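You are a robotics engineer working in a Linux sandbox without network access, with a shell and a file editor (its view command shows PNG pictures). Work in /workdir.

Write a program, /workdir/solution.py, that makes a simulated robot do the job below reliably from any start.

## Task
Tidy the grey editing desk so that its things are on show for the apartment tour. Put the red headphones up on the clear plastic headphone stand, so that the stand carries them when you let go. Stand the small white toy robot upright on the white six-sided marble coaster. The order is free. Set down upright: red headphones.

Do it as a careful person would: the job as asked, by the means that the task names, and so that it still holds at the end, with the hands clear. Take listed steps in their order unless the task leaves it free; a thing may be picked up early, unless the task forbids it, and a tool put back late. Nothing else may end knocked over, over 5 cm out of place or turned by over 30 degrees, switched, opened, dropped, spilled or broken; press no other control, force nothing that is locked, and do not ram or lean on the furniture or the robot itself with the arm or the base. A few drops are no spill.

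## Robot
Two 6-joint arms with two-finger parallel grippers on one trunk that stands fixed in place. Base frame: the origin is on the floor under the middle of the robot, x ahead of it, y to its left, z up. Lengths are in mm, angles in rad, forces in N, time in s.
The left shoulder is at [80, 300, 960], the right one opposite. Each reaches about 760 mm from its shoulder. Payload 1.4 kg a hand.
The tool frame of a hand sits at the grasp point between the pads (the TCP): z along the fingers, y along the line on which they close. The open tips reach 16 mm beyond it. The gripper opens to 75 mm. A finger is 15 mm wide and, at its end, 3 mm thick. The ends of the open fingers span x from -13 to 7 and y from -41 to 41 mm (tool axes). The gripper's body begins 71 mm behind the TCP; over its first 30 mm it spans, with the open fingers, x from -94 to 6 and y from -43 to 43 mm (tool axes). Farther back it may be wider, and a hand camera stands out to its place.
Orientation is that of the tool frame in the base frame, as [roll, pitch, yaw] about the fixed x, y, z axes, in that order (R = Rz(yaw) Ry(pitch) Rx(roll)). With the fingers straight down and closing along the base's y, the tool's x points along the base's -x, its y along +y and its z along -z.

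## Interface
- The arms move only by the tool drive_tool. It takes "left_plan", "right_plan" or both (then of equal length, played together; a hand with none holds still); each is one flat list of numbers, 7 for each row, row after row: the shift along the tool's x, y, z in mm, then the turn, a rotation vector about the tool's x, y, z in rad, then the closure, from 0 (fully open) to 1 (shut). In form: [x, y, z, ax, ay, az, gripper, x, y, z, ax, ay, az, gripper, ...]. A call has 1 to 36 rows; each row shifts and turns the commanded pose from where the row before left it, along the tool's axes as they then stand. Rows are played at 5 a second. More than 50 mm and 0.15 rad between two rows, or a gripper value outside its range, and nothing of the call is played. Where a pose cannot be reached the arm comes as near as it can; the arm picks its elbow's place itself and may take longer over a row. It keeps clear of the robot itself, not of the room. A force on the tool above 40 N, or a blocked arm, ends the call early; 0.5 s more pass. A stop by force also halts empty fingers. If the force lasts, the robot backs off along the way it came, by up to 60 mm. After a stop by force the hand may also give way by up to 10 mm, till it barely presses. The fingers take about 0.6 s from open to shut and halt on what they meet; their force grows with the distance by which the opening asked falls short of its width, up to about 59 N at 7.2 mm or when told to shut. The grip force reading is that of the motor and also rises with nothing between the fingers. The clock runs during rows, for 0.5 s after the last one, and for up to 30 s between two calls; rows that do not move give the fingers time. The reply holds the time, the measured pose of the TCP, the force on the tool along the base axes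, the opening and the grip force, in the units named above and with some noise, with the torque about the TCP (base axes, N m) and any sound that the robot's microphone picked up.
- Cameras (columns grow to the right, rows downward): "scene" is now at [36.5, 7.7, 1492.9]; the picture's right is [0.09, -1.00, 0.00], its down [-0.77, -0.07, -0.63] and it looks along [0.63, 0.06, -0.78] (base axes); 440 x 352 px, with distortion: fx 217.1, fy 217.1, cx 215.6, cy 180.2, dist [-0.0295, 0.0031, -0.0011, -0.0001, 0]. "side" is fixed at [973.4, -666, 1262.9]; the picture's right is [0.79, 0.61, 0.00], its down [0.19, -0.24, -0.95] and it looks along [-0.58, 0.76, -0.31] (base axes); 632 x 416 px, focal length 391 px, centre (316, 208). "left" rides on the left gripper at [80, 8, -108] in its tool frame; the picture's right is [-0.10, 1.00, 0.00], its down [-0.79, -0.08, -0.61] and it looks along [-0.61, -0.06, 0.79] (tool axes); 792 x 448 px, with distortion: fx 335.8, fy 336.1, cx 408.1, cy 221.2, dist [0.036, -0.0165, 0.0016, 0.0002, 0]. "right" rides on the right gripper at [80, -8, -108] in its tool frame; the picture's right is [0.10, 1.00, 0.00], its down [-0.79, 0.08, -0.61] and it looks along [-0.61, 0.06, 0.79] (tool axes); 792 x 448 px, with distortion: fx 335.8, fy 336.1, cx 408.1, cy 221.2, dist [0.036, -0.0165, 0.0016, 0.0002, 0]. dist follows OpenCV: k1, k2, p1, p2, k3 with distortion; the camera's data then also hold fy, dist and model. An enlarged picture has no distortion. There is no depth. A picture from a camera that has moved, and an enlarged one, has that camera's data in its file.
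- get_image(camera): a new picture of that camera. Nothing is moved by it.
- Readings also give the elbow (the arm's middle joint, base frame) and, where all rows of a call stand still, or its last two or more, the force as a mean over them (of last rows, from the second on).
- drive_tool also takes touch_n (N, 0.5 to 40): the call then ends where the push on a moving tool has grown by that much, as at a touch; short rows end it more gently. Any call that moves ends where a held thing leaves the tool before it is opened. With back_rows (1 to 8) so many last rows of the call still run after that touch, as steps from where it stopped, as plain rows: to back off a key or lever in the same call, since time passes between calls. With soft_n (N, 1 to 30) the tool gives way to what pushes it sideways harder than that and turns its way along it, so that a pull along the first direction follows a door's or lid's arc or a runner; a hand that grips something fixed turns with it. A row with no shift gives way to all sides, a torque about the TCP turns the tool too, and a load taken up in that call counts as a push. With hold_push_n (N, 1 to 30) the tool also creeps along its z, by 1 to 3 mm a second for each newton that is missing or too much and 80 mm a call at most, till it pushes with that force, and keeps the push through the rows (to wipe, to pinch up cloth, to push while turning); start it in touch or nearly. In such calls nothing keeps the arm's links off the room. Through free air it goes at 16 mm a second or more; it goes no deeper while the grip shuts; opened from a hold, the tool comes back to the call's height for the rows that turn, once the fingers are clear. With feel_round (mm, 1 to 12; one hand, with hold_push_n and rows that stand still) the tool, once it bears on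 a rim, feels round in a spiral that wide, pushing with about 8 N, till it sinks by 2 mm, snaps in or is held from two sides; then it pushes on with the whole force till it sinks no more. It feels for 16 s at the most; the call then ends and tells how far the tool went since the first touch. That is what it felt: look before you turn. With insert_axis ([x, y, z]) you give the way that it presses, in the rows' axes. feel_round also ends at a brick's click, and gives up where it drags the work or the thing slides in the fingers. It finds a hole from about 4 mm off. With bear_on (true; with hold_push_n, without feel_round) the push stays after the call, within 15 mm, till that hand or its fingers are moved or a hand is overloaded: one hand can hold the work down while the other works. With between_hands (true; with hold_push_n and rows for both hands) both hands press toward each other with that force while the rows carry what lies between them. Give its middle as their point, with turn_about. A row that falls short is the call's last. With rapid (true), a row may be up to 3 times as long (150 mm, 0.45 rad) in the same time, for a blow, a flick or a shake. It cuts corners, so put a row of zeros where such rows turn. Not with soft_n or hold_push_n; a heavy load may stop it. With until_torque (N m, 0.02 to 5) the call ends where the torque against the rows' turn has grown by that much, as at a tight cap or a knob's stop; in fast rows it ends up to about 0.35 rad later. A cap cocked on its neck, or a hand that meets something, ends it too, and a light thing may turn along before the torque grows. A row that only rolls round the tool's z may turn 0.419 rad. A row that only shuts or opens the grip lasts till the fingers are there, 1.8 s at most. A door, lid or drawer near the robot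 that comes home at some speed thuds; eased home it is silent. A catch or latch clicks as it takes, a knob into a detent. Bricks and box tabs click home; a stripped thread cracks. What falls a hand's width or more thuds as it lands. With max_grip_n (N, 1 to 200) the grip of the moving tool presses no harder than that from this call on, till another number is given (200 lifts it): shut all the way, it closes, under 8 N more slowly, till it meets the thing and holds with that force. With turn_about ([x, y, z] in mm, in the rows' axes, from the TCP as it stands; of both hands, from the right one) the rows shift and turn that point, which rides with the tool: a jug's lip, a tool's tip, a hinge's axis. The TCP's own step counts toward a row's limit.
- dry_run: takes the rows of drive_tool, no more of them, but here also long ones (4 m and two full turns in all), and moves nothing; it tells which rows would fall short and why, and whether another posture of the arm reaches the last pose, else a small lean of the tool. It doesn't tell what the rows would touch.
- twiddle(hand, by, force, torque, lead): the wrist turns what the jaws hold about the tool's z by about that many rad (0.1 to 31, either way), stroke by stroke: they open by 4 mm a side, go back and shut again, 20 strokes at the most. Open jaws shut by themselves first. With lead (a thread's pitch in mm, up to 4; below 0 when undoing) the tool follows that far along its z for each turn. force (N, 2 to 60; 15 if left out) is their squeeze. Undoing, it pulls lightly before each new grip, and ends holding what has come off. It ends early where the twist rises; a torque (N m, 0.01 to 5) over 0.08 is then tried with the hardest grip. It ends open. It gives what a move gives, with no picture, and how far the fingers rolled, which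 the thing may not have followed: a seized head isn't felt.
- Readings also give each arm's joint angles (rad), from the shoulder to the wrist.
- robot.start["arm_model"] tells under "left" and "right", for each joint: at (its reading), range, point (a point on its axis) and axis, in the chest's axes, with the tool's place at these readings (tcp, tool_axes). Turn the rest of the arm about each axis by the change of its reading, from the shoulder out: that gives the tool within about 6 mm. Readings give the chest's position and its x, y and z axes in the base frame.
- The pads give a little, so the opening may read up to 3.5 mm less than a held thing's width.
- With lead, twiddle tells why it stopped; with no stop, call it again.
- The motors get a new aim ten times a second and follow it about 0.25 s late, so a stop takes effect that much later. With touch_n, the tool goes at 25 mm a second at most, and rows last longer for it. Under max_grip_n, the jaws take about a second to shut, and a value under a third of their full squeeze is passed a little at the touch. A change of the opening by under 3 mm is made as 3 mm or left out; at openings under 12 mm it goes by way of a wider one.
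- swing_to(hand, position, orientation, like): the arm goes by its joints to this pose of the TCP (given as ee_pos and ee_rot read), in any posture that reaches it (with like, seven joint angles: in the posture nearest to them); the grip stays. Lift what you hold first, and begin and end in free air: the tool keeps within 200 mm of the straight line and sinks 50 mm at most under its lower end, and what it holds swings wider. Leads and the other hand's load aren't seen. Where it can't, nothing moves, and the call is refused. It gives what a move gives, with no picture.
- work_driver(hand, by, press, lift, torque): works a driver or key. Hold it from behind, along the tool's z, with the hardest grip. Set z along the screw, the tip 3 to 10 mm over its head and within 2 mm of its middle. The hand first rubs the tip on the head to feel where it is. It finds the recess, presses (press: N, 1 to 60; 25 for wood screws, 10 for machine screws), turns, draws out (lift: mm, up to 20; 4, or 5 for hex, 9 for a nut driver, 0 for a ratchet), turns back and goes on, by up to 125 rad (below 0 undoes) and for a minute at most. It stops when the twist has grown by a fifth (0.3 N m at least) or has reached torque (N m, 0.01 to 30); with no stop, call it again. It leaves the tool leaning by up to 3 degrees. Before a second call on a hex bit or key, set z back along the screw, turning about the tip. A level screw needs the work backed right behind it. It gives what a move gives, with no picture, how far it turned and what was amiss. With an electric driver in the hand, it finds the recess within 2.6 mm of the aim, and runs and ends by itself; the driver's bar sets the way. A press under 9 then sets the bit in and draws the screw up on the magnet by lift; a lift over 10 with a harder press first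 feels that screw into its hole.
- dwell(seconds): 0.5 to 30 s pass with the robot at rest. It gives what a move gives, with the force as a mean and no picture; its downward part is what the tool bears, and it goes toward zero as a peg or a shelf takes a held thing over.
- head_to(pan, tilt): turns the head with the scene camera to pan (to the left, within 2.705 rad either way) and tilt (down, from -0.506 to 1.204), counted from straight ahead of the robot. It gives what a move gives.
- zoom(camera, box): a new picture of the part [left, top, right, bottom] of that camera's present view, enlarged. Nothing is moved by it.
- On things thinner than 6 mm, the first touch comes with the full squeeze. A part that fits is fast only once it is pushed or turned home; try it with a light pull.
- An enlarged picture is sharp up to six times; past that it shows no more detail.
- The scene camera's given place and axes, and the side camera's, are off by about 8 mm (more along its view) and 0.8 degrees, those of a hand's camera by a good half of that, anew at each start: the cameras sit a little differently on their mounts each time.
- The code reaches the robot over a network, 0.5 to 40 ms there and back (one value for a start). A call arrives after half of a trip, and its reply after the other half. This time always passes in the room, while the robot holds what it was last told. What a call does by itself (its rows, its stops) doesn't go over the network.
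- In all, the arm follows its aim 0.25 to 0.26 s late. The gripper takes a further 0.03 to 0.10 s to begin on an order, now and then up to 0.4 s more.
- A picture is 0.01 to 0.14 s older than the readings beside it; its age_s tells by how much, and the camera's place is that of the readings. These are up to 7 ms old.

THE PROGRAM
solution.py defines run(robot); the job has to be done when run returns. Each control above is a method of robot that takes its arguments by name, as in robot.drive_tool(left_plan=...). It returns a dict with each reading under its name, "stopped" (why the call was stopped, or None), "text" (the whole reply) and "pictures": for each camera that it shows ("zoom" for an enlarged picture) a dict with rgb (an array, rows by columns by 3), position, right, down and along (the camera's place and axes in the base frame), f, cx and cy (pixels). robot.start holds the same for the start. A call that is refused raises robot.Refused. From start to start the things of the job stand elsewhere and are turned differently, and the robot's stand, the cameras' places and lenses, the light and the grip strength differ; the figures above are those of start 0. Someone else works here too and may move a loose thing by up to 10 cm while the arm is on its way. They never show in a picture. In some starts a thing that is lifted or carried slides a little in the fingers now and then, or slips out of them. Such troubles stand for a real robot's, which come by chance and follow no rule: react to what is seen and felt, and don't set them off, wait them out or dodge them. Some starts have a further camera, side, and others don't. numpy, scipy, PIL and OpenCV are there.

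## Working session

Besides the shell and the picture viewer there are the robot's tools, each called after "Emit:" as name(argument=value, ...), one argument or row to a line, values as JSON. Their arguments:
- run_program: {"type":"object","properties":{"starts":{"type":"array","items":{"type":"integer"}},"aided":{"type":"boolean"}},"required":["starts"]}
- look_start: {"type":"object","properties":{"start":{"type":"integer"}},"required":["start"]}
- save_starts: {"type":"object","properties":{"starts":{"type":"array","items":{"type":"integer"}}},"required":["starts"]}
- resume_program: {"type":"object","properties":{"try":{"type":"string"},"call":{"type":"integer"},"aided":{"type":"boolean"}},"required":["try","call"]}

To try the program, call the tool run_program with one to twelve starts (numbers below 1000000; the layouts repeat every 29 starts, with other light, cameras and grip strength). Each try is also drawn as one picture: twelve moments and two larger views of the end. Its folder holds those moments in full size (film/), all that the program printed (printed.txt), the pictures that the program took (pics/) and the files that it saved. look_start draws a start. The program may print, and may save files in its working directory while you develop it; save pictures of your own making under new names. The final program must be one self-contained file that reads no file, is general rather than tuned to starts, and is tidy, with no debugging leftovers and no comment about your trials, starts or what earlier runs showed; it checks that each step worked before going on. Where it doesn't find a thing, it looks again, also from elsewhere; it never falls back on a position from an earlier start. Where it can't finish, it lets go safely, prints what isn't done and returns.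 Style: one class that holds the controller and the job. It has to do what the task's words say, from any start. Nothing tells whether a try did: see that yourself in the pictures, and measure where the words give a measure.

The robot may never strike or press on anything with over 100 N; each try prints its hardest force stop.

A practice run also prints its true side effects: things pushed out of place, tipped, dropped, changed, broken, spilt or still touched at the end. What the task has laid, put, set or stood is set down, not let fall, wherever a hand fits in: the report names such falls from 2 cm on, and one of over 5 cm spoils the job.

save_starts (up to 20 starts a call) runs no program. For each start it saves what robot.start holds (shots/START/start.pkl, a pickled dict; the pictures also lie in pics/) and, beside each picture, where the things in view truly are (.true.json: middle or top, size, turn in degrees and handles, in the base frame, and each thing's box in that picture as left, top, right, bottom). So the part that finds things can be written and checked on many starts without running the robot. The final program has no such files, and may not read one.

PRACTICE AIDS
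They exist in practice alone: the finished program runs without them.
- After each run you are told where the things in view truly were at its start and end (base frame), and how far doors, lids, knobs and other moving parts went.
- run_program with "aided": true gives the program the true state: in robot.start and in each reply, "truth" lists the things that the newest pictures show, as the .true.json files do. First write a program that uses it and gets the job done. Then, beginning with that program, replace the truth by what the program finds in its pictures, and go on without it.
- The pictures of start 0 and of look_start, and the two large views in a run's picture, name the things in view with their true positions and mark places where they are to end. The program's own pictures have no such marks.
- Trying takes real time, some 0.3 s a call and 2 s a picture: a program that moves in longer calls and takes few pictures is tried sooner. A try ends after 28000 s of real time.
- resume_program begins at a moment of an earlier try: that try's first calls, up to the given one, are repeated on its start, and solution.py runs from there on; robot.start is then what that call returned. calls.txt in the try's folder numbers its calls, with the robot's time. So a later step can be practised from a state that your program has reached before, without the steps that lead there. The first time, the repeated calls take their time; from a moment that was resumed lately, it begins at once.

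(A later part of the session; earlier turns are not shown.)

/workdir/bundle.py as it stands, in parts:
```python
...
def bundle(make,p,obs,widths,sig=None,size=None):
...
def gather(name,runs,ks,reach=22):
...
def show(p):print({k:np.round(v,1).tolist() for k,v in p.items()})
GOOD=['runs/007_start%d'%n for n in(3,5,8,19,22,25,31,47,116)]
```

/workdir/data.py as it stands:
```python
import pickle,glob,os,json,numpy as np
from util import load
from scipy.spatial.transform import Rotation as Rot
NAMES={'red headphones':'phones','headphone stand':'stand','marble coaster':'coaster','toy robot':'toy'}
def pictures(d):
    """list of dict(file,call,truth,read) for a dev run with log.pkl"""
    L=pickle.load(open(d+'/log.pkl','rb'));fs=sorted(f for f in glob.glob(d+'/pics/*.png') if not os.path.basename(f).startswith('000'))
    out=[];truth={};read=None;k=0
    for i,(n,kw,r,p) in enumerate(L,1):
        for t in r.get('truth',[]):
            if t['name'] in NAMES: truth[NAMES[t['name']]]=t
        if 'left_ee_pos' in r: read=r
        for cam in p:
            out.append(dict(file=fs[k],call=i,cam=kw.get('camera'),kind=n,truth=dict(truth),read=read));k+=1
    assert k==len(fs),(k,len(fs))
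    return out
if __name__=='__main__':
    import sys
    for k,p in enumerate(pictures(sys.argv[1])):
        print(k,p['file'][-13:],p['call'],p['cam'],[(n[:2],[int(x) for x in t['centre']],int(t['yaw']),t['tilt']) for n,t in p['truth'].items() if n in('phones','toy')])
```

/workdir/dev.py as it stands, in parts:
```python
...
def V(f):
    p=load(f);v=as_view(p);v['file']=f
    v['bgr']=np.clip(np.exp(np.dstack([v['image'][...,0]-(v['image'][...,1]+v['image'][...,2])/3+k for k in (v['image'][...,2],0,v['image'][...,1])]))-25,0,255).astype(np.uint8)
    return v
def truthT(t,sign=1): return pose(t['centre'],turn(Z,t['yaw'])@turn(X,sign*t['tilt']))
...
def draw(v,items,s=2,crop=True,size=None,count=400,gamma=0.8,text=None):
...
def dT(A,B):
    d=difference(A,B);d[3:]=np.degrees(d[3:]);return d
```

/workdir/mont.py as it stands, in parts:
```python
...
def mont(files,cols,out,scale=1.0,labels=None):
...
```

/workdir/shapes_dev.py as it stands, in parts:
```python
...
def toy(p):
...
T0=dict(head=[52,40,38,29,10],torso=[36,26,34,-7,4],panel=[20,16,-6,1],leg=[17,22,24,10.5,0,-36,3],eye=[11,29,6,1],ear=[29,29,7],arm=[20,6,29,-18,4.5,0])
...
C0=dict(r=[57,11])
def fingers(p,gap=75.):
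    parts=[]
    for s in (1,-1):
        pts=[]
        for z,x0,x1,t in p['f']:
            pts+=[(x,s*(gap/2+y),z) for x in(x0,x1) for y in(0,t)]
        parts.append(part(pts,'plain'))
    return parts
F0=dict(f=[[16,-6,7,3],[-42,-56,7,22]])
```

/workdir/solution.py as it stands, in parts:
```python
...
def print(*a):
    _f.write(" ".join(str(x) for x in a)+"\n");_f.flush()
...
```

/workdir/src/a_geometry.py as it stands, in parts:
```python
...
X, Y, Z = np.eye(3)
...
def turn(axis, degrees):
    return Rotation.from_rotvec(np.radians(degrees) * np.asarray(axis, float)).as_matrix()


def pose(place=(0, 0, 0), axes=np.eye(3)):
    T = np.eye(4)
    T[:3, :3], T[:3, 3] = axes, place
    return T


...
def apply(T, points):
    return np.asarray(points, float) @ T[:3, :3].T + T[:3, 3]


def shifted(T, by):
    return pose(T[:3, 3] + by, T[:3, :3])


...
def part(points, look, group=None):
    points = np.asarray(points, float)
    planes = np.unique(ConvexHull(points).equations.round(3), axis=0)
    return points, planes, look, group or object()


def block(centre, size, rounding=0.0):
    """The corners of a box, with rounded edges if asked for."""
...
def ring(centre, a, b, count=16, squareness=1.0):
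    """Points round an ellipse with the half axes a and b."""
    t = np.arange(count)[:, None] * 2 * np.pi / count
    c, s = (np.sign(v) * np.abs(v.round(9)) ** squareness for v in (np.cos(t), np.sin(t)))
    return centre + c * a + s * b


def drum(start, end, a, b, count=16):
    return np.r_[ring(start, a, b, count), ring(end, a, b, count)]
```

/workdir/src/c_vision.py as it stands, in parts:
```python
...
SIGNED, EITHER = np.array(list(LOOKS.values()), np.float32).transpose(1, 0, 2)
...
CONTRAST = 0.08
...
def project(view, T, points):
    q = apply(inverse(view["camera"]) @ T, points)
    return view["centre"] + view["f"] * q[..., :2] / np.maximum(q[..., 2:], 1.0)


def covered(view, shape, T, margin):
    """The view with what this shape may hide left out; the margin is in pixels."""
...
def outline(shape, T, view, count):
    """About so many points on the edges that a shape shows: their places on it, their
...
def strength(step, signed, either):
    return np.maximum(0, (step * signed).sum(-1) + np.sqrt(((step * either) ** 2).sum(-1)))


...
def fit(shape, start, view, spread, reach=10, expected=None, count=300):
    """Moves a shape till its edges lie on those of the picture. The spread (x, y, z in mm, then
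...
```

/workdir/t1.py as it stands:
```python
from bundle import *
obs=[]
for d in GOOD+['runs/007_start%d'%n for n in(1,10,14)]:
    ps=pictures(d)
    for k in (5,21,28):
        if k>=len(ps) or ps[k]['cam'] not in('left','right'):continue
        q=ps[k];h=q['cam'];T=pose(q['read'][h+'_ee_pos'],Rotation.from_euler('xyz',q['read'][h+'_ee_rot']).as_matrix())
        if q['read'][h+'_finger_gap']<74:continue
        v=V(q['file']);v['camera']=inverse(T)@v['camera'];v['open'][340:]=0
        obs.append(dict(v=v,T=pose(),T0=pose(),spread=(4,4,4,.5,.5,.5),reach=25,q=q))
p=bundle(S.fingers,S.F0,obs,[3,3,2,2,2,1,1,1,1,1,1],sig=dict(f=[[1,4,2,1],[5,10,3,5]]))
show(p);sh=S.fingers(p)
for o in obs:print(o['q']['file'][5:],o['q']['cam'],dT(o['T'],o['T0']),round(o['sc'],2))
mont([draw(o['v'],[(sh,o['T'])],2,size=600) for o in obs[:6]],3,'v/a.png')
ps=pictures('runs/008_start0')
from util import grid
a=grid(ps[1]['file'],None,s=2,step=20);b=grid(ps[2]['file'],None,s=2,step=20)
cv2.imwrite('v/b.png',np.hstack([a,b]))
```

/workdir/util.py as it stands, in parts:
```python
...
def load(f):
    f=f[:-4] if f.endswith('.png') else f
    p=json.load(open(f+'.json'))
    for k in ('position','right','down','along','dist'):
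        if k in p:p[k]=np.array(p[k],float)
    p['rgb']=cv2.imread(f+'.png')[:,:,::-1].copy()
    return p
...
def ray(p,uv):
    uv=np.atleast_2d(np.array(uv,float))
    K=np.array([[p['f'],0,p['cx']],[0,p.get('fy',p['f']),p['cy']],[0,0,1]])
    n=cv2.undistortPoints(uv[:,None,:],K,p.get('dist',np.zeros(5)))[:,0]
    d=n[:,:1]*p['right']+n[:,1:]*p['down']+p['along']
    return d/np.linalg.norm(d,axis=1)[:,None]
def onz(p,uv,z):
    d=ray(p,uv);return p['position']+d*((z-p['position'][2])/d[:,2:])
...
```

View /workdir/v/a.png

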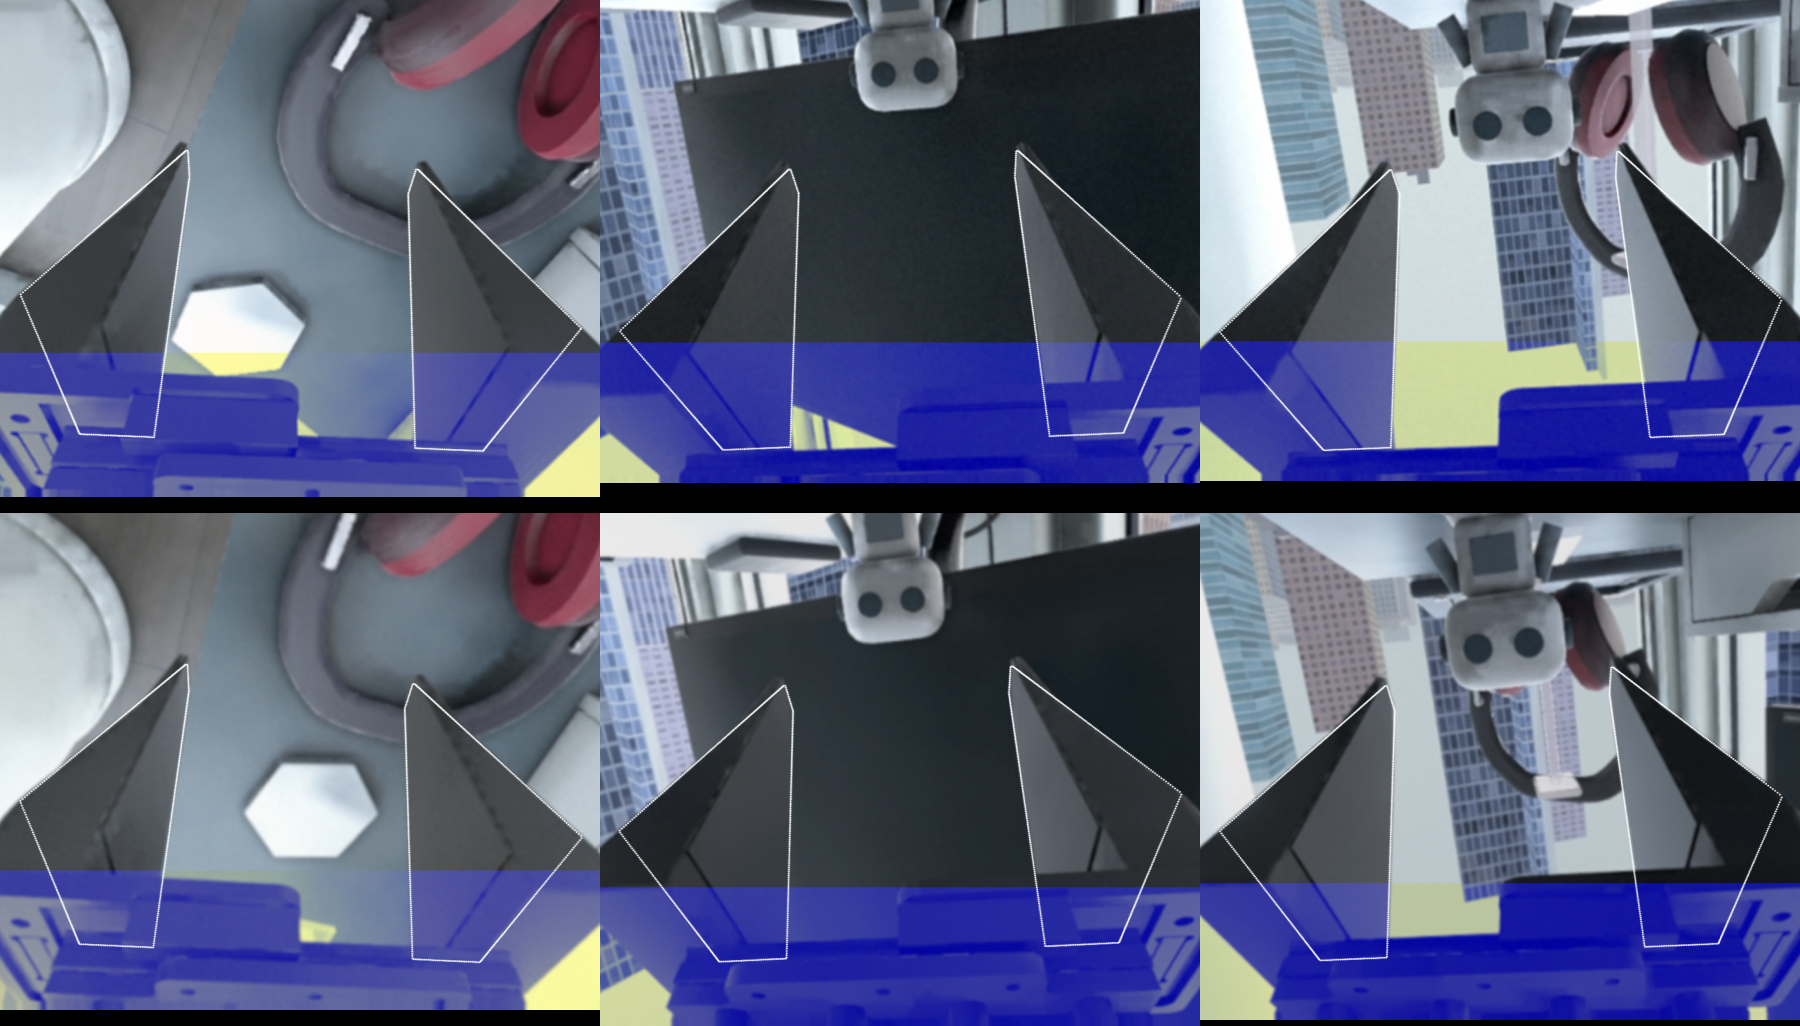

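View /workdir/v/b.png

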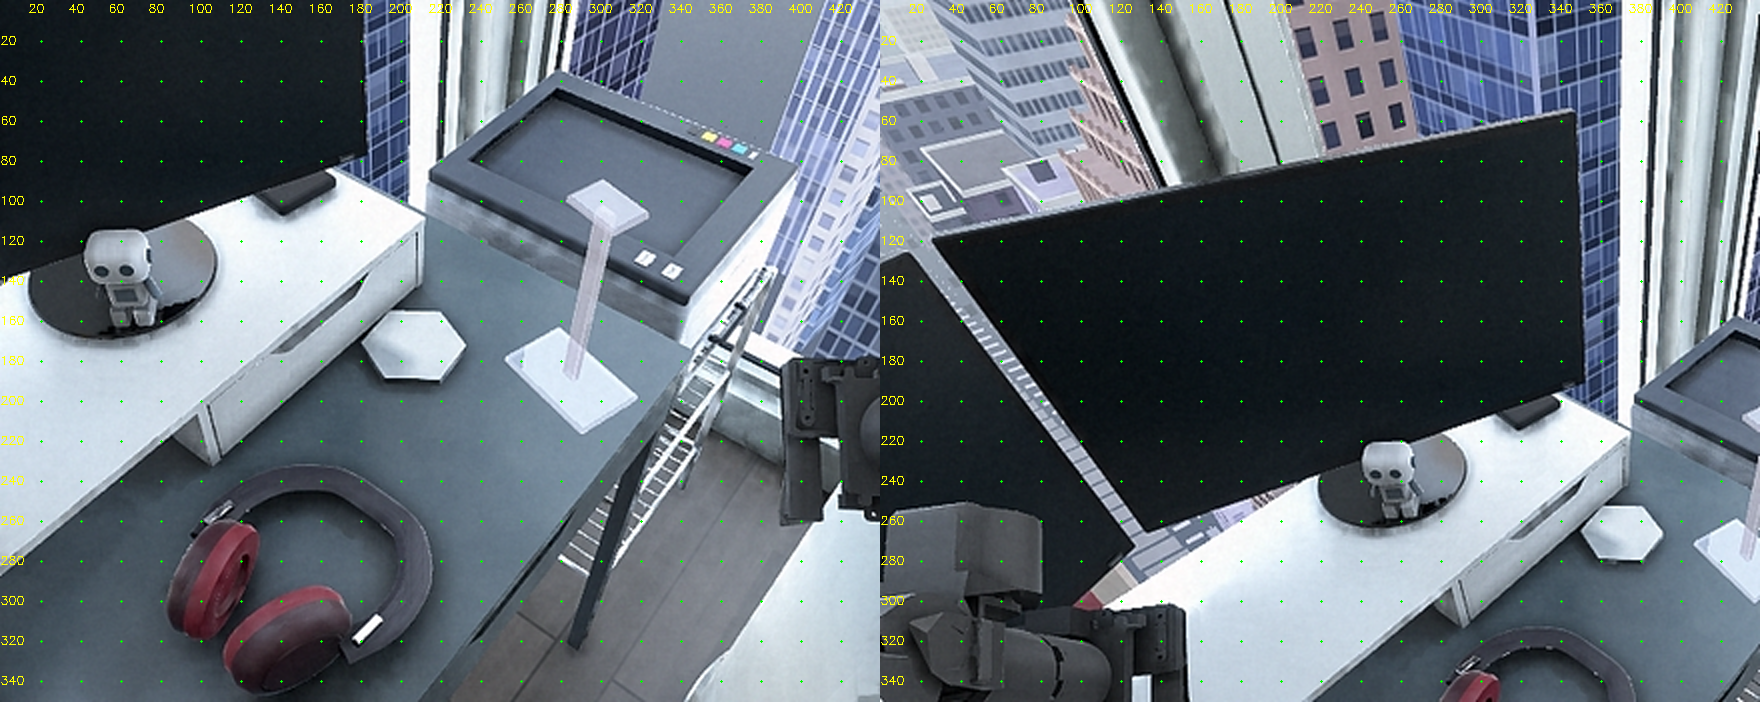

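```bash
cd /workdir; python3 - <<'E'
s=open('shapes_dev.py').read()
s=s[:s.index('def fingers')]+'''def fingers(p,gap=75.):
    parts=[]
    for s in (1,-1):
        st=[[(x,s*(gap/2+y),z) for x in(x0,x1) for y in(0,t)] for z,x0,x1,t in p['f']]
        parts+=[part(a+b,'plain',s) for a,b in zip(st,st[1:])]
    return parts
F0=dict(f=[[16,-6,6,2.5],[-5,-21,7,7],[-25,-36,7,14],[-55,-56,7,24]])
'''
open('shapes_dev.py','w').write(s)
s=open('t1.py').read()
s=s.replace("sig=dict(f=[[1,4,2,1],[5,10,3,5]])","sig=dict(f=[[.3,4,1,1],[3,6,1,3],[3,6,1,3],[1,8,1,3]])").replace("[3,3,2,2,2,1,1,1,1,1,1]","[3,2,2,2,1,1,1,1,1,1,1,1,1,1,1,1,1,1]").replace("v['open'][340:]=0","v['open'][320:]=0")
s=s.replace("for o in obs:print(","for o in obs[:18]:print(").replace("sh=S.fingers(p)","sh=S.fingers(p);pickle.dump(p,open('fingers.pkl','wb'));print(np.mean([dT(o['T'],o['T0']) for o in obs],0))")
s=s[:s.index("ps=pictures('runs/008")]+'''
from util import onz,ray
ps=pictures('runs/008_start0');a=load(ps[1]['file']);b=load(ps[2]['file']);U=turn(Z,-45)
print('desk',onz(a,[(210,350),(347,178),(213,120)],760)@U)
print('riser',onz(a,[(0,288),(211,108),(165,84)],860)@U,onz(b,[(112,303),(215,240)],860)@U)
print('riser low',onz(a,[(106,231),(211,140)],760)@U)
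print('foot',onz(a,[(13,140),(107,125),(60,167)],869)@U,np.array([744,192,0])@U,np.array([674,172,0])@U)
print('drive',onz(a,[(124,98),(141,105),(167,90)],865)@U)
print('printer',onz(a,[(214,86),(343,148),(398,86),(277,34)],777)@U)
d=ray(b,[(26,119),(347,57),(351,190),(133,268)]);n=np.array([.91,.41,0]);t=(np.array([720,182,0])-b['position'])@n/(d@n);P=b['position']+d*t[:,None];print(P@U,(P-[720,182,0])@[-.41,.91,0])
print(np.array([347,563,0])@U,np.array([726,186,0])@U)
'''
open('t1.py','w').write(s)
E
python3 t1.py | grep -v '^[123][.5]* score'
```

```text
{'f': [[15.9, -5.2, 6.2, 3.1], [-3.7, -21.0, 6.0, 6.1], [-19.1, -30.1, 6.5, 10.7], [-54.8, -53.6, 7.6, 24.3]]}
[-0.6  0.3 -0.9  0.2  0.  -0.1]
007_start3/pics/012_right.png right [-5.2  1.4 -1.   0.2 -0.1  0. ] 0.69
007_start3/pics/058_left.png left [-3.  -4.7 -3.3 -0.1  0.   0. ] 0.7
007_start3/pics/084_left.png left [-3.1 -4.5 -4.4 -0.3 -0.1  0.1] 0.7
007_start5/pics/012_right.png right [ 1.7  4.1 -1.2  0.  -0.1  0. ] 0.64
007_start5/pics/060_left.png left [ 5.1 -1.8  1.8 -0.1  0.2 -0. ] 0.68
007_start5/pics/087_left.png left [ 5.1 -1.6  0.7 -0.3  0.1  0.1] 0.74
007_start8/pics/012_right.png right [-0.6 -1.3 -0.3 -0.4  0.1  0.3] 0.69
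007_start8/pics/057_left.png left [-6.   1.3 10.6  0.9  0.3 -0.4] 0.66
007_start8/pics/084_left.png left [-6.3  1.3  8.5  0.4 -0.2 -0.3] 0.54
007_start19/pics/012_right.png right [-1.8  0.4 -0.5 -0.2 -0.   0.2] 0.72
007_start19/pics/059_left.png left [ 2.3  2.3 -7.   0.2  0.2 -0.1] 0.69
007_start19/pics/085_left.png left [-0.8  0.   0.2  1.4 -0.5 -0.7] 0.54
007_start22/pics/011_right.png right [-0.8  2.1 -7.9  0.3 -0.1 -0. ] 0.67
007_start22/pics/059_left.png left [-5.3  1.6  3.5  0.6  0.1 -0.3] 0.67
007_start22/pics/085_left.png left [-6.   1.2  2.6  0.3 -0.3 -0.3] 0.71
007_start25/pics/012_right.png right [-2.2  3.4 -6.3 -0.1 -0.   0.1] 0.69
007_start25/pics/060_left.png left [-1.9  4.7 -3.8  0.1  0.1 -0.1] 0.7
007_start25/pics/086_left.png left [-2.   4.3 -4.3 -0.   0.  -0. ] 0.76
desk [[254.4 180.8 760. ]
 [737.6 181.  760. ]
 [702.2 526.  760. ]]
riser [[ 93.  471.7 860. ]
 [639.7 485.3 860. ]
 [639.6 621.2 860. ]] [[ 36.2 749.6 860. ]
 [300.9 743.8 860. ]]
riser low [[308.  486.2 760. ]
 [643.3 485.8 760. ]]
foot [[300.7 726.1 869. ]
 [451.3 612.5 869. ]
 [312.9 594.1 869. ]] [390.3 661.9   0. ] [355.  598.2   0. ]
drive [[539.4 653.  865. ]
 [545.9 606.7 865. ]
 [621.2 598.  865. ]]
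printer [[ 793.3  594.7  777. ]
 [ 798.3  226.5  777. ]
 [1097.   222.6  777. ]
 [1110.5  604.4  777. ]]
[[ 113.6  738.9 1250.4]
 [ 619.4  547.3 1247.7]
 [ 617.4  548.   928.4]
 [ 109.8  740.3  919.3]] [ 284.8 -255.  -252.9  288.8]
[-152.7  643.5    0. ] [381.8 644.9   0. ]
```

```bash
cd /workdir; cat >> src/c_vision.py <<'E'


def reduced(view, factor):
    size = dict(dsize=None, fx=1 / factor, fy=1 / factor)
    return dict(view, image=cv2.resize(view["image"], interpolation=cv2.INTER_AREA, **size),
                open=cv2.resize(view["open"], interpolation=cv2.INTER_NEAREST, **size),
                f=view["f"] / factor, centre=(view["centre"] + 0.5) / factor - 0.5)


def edge_maps(view, rank):
    """For 16 directions of the normal, how sure each pixel is to lie near such an edge."""
    across, down = (cv2.Sobel(view["image"], cv2.CV_32F, *d) / -4 for d in ((1, 0), (0, 1)))
    ways = ring(0, X[:2], Y[:2]).astype(np.float32)
    step = np.array([strength(c * across + s * down, SIGNED[rank], EITHER[rank]) for c, s in ways])
    sure = step ** 2 / (step ** 2 + 2 * CONTRAST ** 2) * (step > 0.9 * step.max(0))
    near = (cv2.GaussianBlur(cv2.dilate(m, np.ones((3, 3))), (0, 0), 0.8) for m in sure)
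    return np.array([np.pad(np.where(view["open"], m - 0.6 * cv2.blur(m, (15, 15)), 0.1), 1)
                     for m in near])


def search(shape, view, guesses, spread, factor=2, tries=6, count=100):
    """Tries each guess, a pose with an array of shifts, then fits the most promising ones.
    Gives the best pose and the share of its edges that are borne out."""
    small, maps, found = reduced(view, factor), {}, []
    for T, shifts in guesses:
        if not len(shifts):
            continue
        places, normals, ranks = outline(shape, shifted(T, shifts.mean(0)), small, count)
        ways = np.round(np.arctan2(normals[:, 1], normals[:, 0]) * 8 / np.pi).astype(int) % 16
        pixels = project(small, pose(), apply(T, places) + shifts[:, None]).round().astype(int)
        u, v = np.moveaxis(np.clip(pixels + 1, 0, np.add(small["open"].shape[::-1], 1)), -1, 0)
        score = np.zeros(len(shifts))
        for rank in np.unique(ranks):
            if rank not in maps:
                maps[rank] = edge_maps(small, rank)
            told = ranks == rank
            score += maps[rank][ways[told], v[:, told], u[:, told]].sum(1) / len(ranks)
        found.append((score.max(), shifted(T, shifts[score.argmax()])))
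    found.sort(key=lambda entry: -entry[0])
    fits = [fit(shape, T, view, spread, 3.5 * factor, count=3 * count) for _, T in found[:tries]]
    return max(fits, key=lambda entry: entry[1], default=(None, 0.0))


def lattice(a, b, radius, step):
    """Shifts over a disc that is spanned by the directions a and b."""
    i, j = np.mgrid[-radius:radius + 1e-6:step, -radius:radius + 1e-6:step].reshape(2, -1, 1)
    return (i * a + j * b)[np.hypot(i, j)[:, 0] <= radius + 0.3 * step]
E
cat > src/d_arm.py <<'E'
# ---------------------------------------------------------------- the arms
JOINTS = [0, 1, 3, 4, 5, 6]


def as_arm(model, chest, side):
    axes = np.array(model["axis"], float)[JOINTS] @ chest[:3, :3].T
    tool = pose(model["tcp"], Rotation.from_matrix(np.array(model["tool_axes"]).T).as_matrix())
    return {"at": np.array(model["at"])[JOINTS], "range": np.array(model["range"])[JOINTS].T,
            "points": apply(chest, model["point"])[JOINTS], "tool": chest @ tool, "side": side,
            "axes": axes / np.linalg.norm(axes, axis=1)[:, None]}


def forward(arm, q):
    """The tool's pose at these joint angles, and each joint's point and axis."""
    R, t, points, axes = np.eye(3), np.zeros(3), [], []
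    for point, axis, angle in zip(arm["points"], arm["axes"], q - arm["at"]):
        points.append(R @ point + t)
        axes.append(R @ axis)
        R = R @ cv2.Rodrigues(axis * angle)[0]
        t = points[-1] - R @ point
    return pose(t, R) @ arm["tool"], np.array(points), np.array(axes)


def solve(arm, goal, q):
    """The joint angles near q that put the tool at the goal, or None."""
    low, high = arm["range"] + [[0.04], [-0.04]]
    low[2] = 0.42
    for _ in range(20):
        T, points, axes = forward(arm, q)
        error = np.r_[goal[:3, 3] - T[:3, 3], 200 * cv2.Rodrigues(goal[:3, :3] @ T[:3, :3].T)[0][:, 0]]
        if np.linalg.norm(error) < 0.5:
            return q
        J = np.c_[np.cross(axes, T[:3, 3] - points), 200 * axes]
        step = np.linalg.solve(J @ J.T + 4 * np.eye(6), J @ error)
        q, before = np.clip(q + step / max(1, np.abs(step).max() / 0.6), low, high), q
        if np.abs(q - before).max() < 1e-4:
            break
    return None


def arm_balls(arm, q, gap):
    """Balls (x, y, z, radius) that cover the hand and the arm."""
    T, points, axes = forward(arm, q)
    finger = [(0, 2, 9, 7), (-7, 4, -8, 13), (-14, 8, -28, 20), (-6, 11, -52, 17),
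              (-40, 11, -52, 19), (-75, 11, -54, 18)]
    balls = [(x, s * (y + gap / 2), z, r) for x, y, z, r in finger for s in (1, -1)]
    balls += [(x, y, -78, 23) for x in (-13, -44, -75) for y in (-24, 24)]
    balls += [(-43, 0, -110, 33), (-43, 0, -150, 34)]
    balls += [(x, 8 * arm["side"], -108, r) for x, r in ((5, 8), (25, 8), (45, 8), (80, 18))]
    balls = np.array(balls, float)
    balls[:, :3] = apply(T, balls[:, :3])
    links = [(points[4], 38), (points[4] + 25 * arm["side"] * axes[4], 38)]
    links += [((points[3] + points[4]) / 2, 42)]
    links += [(p, 46) for p in np.linspace(points[3], points[2], 7)]
    return np.r_[balls, [(*p, r) for p, r in links]]


def hand_shape(arm, q, gap):
    """Convex parts, in the base frame, that cover the hand and the forearm in a picture."""
    T, points, axes = forward(arm, q)
    parts = [p[0] for p in fingers_shape(gap)]
    parts += [block((-42, s * (gap / 2 + 12), -54), (98, 24, 24)) for s in (1, -1)]
    parts += [block((-44, 0, -72), (100, 86, 30)), drum((-43, 0, -80), (-43, 0, -175), 31 * X, 31 * Y),
              block((30, 8 * arm["side"], -108), (90, 10, 10)),
              block((80, 8 * arm["side"], -108), (30, 24, 30), 8)]
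    parts = [apply(T, p) for p in parts]
    motor = points[4] + 22 * arm["side"] * axes[4]
    for a, b, size in ((points[4], motor, 72), (points[4], points[3], 76), (points[3], points[2], 86)):
        parts.append(np.r_[block(a, [size] * 3, size / 2.5), block(b, [size] * 3, size / 2.5)])
    return [(p,) for p in parts]
E
cat >> shapes_dev.py <<'E'
def span(u0,u1,w0,w1,z0,z1):return block(((u0+u1)/2,(w0+w1)/2,(z0+z1)/2),(u1-u0,w1-w0,z1-z0))
def room(p):
    u1,w0=p['desk'];parts=[part(span(-720,u1,w0,760,735,760),'plain')]
    u1,w0,w1,u0=p['riser'];parts+=[part(span(-640,u1,w0,w1,850,860),'plain',1),part(span(u0,u1,w0,w1,760,850),'plain',1)]
    a,b,c,d,z0,z1=p['screen'];parts+=[part([(x+k*8,y+k*21,z) for x,y in((a,b),(c,d)) for z in(z0,z1) for k in(0,.3)],'black')]
    x,y,r=p['foot'];parts+=[part(drum((x,y,861),(x,y,868),r*X,r*Y,24),'black')]
    u0,u1,w0,w1,z=p['printer'];parts+=[part(span(u0,u1,w0,w1,z-20,z),'plain')]
    return parts
R0=dict(desk=[725,184],riser=[640,484,744,308],screen=[112,740,618,548,922,1249],foot=[390,662,96],printer=[795,1100,225,600,777])
E
cat > t1.py <<'E'
from bundle import *
import dev
fp=pickle.load(open('fingers.pkl','rb'));dev.fingers_shape=lambda g:S.fingers(fp,g)
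S0=pickle.load(open('shots/0/start.pkl','rb'))
arms={h:as_arm(S0['arm_model'][h],pose(S0['chest position']),s) for h,s in(('left',1),('right',-1))}
def cov(v,read,m=3):
    for h in arms:v=covered(v,hand_shape(arms[h],np.array(read[h+'_joint angles'])[JOINTS],read[h+'_finger_gap']),pose(),m)
    return v
obs=[]
for d in glob.glob('runs/007*')+['runs/008_start0']:
    ps=pictures(d);L=pickle.load(open(d+'/log.pkl','rb'));off=np.array(ps[0]['truth']['phones']['centre'])-[425,28,794]
    for k in (0,1,2,3)[:3 if '008' in d else 4]:
        T=pose(off,turn(Z,-45));obs.append(dict(v=cov(V(ps[k]['file']),ps[k]['read']),T=T,T0=T,spread=(12,12,12,.6,.6,.6),reach=8 if k==0 else 20))
p=bundle(S.room,S.R0,obs,[12,10,8,6,5,4,4,4,4,4],sig=dict(desk=30,riser=20,screen=20,printer=[30,30,30,30,5]))
show(p);pickle.dump(p,open('room.pkl','wb'));sh=S.room(p)
print([round(o['sc'],2) for o in obs])
ims=[draw(o['v'],[(sh,o['T'])],2,size=600,crop=False,count=1500) for o in obs[:1]+obs[-3:-1]]
ps=pictures('runs/007_start3')
for k in (16,26,23):ims.append(draw(cov(V(ps[k]['file']),ps[k]['read']),[],2,size=600,crop=False))
mont(ims,3,'v/a.png')
E
time python3 t1.py | tail -4
```

```text
4 score 0.378 min 0.07 step 0.12 [1841.2  576.7  514.5] [200.6 471.6 992.3]
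4 score 0.377 min 0.09 step 0.18 [1841.2  576.7  514.6] [200.6 471.6 992.3]
{'desk': [754.3, 183.3], 'riser': [652.8, 479.2, 752.9, 315.2], 'screen': [124.3, 736.9, 628.5, 538.3, 928.1, 1249.5], 'foot': [387.5, 664.0, 93.5], 'printer': [810.3, 1121.2, 222.2, 590.6, 778.1]}
[0.71, 0.23, 0.36, 0.18, 0.72, 0.23, 0.38, 0.19, 0.67, 0.24, 0.36, 0.17, 0.67, 0.26, 0.4, 0.17, 0.68, 0.24, 0.37, 0.15, 0.68, 0.26, 0.28, 0.15, 0.7, 0.24, 0.36, 0.14, 0.7, 0.25, 0.36, 0.19, 0.72, 0.28, 0.38, 0.15, 0.7, 0.23, 0.39, 0.16, 0.7, 0.23, 0.38, 0.17, 0.67, 0.23, 0.2, 0.09, 0.69, 0.58, 0.65]
real	0m8.422s
user	0m8.123s
sys	0m0.280s
```

View /workdir/v/a.png

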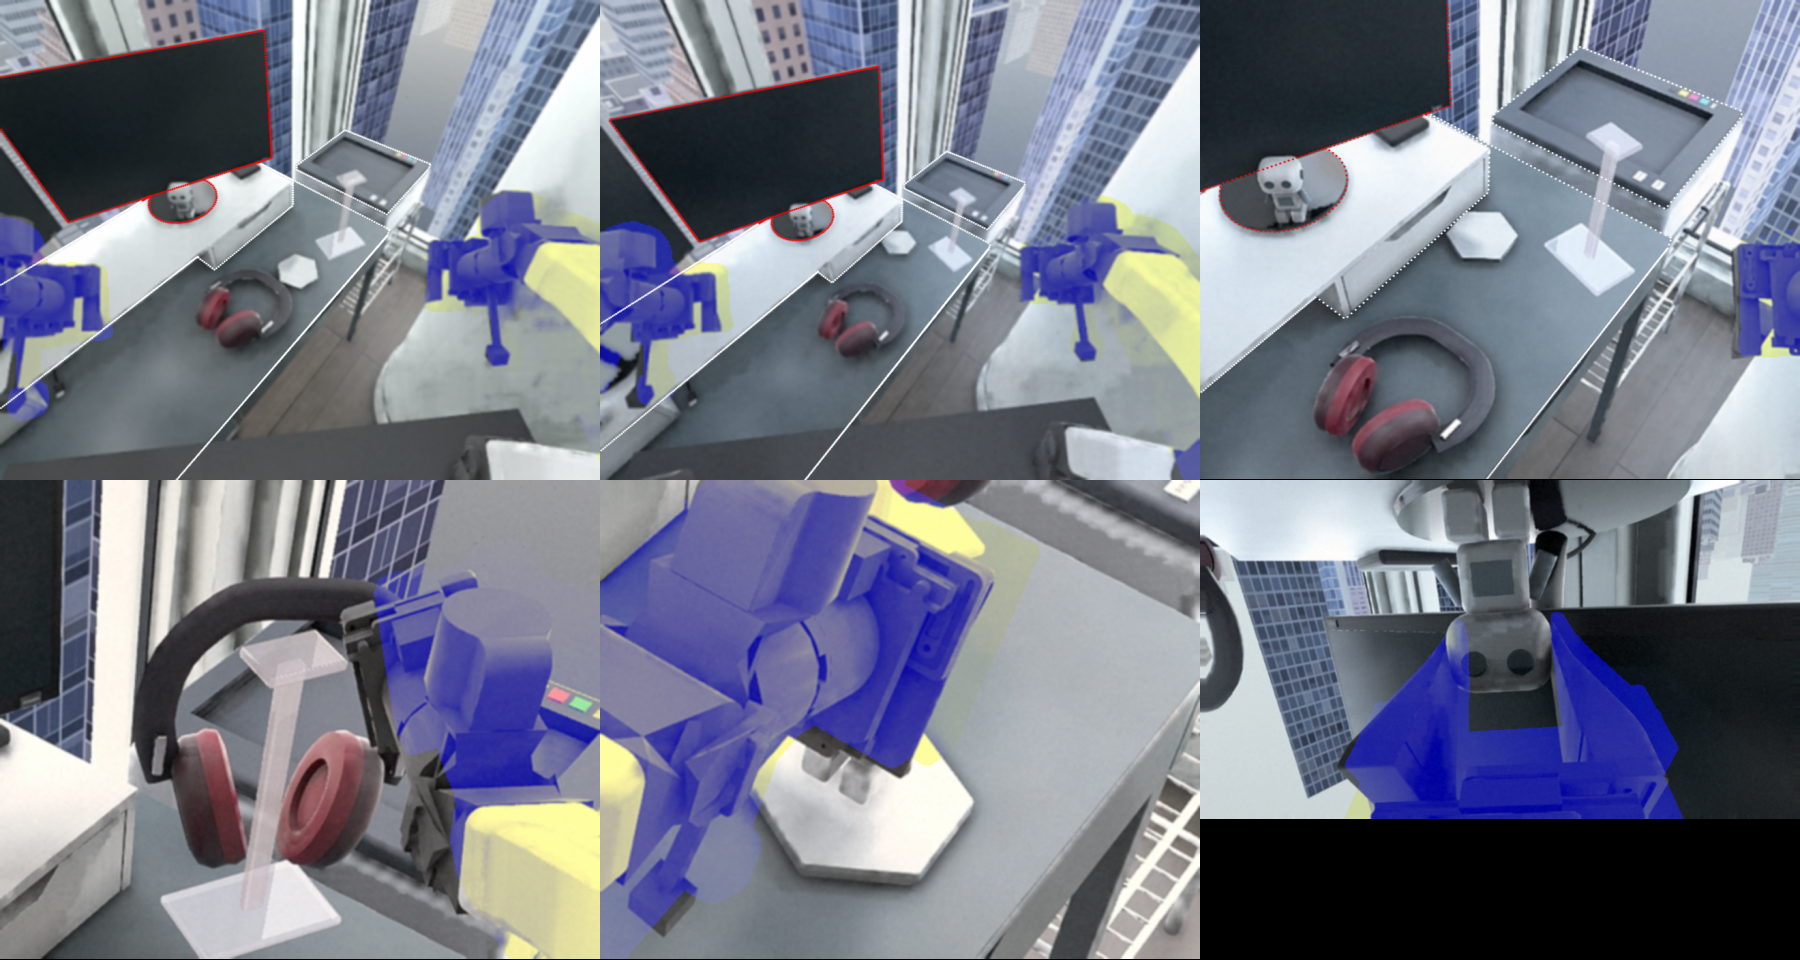

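```bash
cd /workdir; cat > t1.py <<'E'
from bundle import *
obs=gather('toy',GOOD,(3,21,22,28),25)+gather('toy',GOOD[:5],(23,29),25)
p=pickle.load(open('toy.pkl','rb'));sh=S.toy(p);p['arm']=np.array([16,5,26,-19,4.5,0])
for o in obs:
    v=o['v'];c=v['camera'];o['T'],_=search(sh,v,[(o['T'],lattice(c[:3,0],c[:3,1],30,2))],o['spread']);o['reach']=6
o=gather('toy',['runs/007_start14'],[len(pictures('runs/007_start14'))-1],25);t=o[0]['q']['truth']['toy'];o[0]['T']=o[0]['T0']=truthT(t,-1);o[0]['spread']=(8,8,8,8,8,8);obs+=o
p=bundle(S.toy,p,obs,[1]*14,sig=dict(head=3,torso=3,leg=3,arm=3,ear=2,eye=1.5,panel=1.5),size=None)
show(p);pickle.dump(p,open('toy.pkl','wb'))
print([round(o['sc'],2) for o in obs])
for k in range(4):print(np.mean([dT(o['T'],o['T0']) for o in obs[k:36:4]],0),np.std([dT(o['T'],o['T0']) for o in obs[k:36:4]],0))
sh=S.toy(p)
for i in range(9):
    r=[]
    for o in obs[4*i+1:4*i+4]:
        T,sc=fit(sh,o['T'],o['v'],(30,30,30,20,20,20),4);R=Rotation.from_euler('xyz',o['q']['read']['left_ee_rot']).as_matrix()
        r.append(dT(T,o['T0'])[3:]@R)
    print(*r)
E
time python3 t1.py | tail -16
```

```text
1 score 0.755 min 0.26 step 0.50 [60.7 41.7 96.6] [ 0.  -0.5  0.6]
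{'head': [54.8, 40.7, 42.8, 27.4, 12.0], 'torso': [34.6, 25.4, 35.7, -9.6, 5.9], 'panel': [19.4, 15.1, -9.4, 0.3], 'leg': [15.9, 31.3, 19.8, 11.0, -1.4, -38.0, 2.6], 'eye': [11.0, 29.0, 6.3, 1.0], 'ear': [30.2, 27.3, 6.2], 'arm': [15.2, 4.9, 26.7, -19.3, 4.0, -2.8]}
[0.83, 0.8, 0.81, 0.78, 0.8, 0.73, 0.78, 0.76, 0.83, 0.71, 0.72, 0.73, 0.83, 0.75, 0.81, 0.79, 0.79, 0.78, 0.75, 0.77, 0.84, 0.8, 0.8, 0.8, 0.82, 0.78, 0.77, 0.77, 0.8, 0.77, 0.77, 0.77, 0.82, 0.78, 0.8, 0.26, 0.71, 0.75, 0.68, 0.73, 0.64, 0.77, 0.7, 0.74, 0.68, 0.69, 0.67]
[ 1.3 -2.5  3.9  0.2  0.5 -0.4] [7.2 9.4 6.8 0.6 0.3 0.4]
[ 1.5 -1.3  0.1 -0.5  0.6 -0.9] [ 5.7  3.6 10.2  1.6  1.6  1.1]
[ 2.   1.9  0.  -0.4  0.5 -0.4] [5.3 2.5 8.4 1.6 1.6 1. ]
[-1.7 -2.8  2.2 -0.6  0.6 -0.3] [7.2 5.8 7.7 1.3 1.7 1.2]
[0.5 1.2 0.7] [-0.2  0.7  0.3] [-0.4  0.4 -0.7]
[ 0.8  0.6 -1.3] [ 0.2  0.5 -1.5] [-0.  -0.2 -2.1]
[ 3.7 -2.3 -1.4] [ 2.9 -2.3 -1.6] [ 3.  -1.6 -1.9]
[-0.1  2.5 -1.3] [-0.1  1.8 -1.2] [ 0.1  1.8 -2.1]
[ 1.6 -0.7  1.3] [ 0.9 -0.9  1. ] [ 1.5 -1.2  1. ]
[0.2 1.3 0.9] [-0.7  0.9  0.6] [-1.   0.2 -0.4]
[-0.1  3.9 -1.8] [-0.6  3.9 -2.1] [ 0.2  3.2 -2.9]
[0.9 0.6 3.3] [0.6 0.5 3.3] [ 0.3 -0.1  2.3]
[ 1.3 -2.2 -1.6] [ 1.1 -2.4 -1.6] [ 0.6 -3.7 -0.6]
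real	0m26.225s
user	0m25.806s
sys	0m0.541s
```

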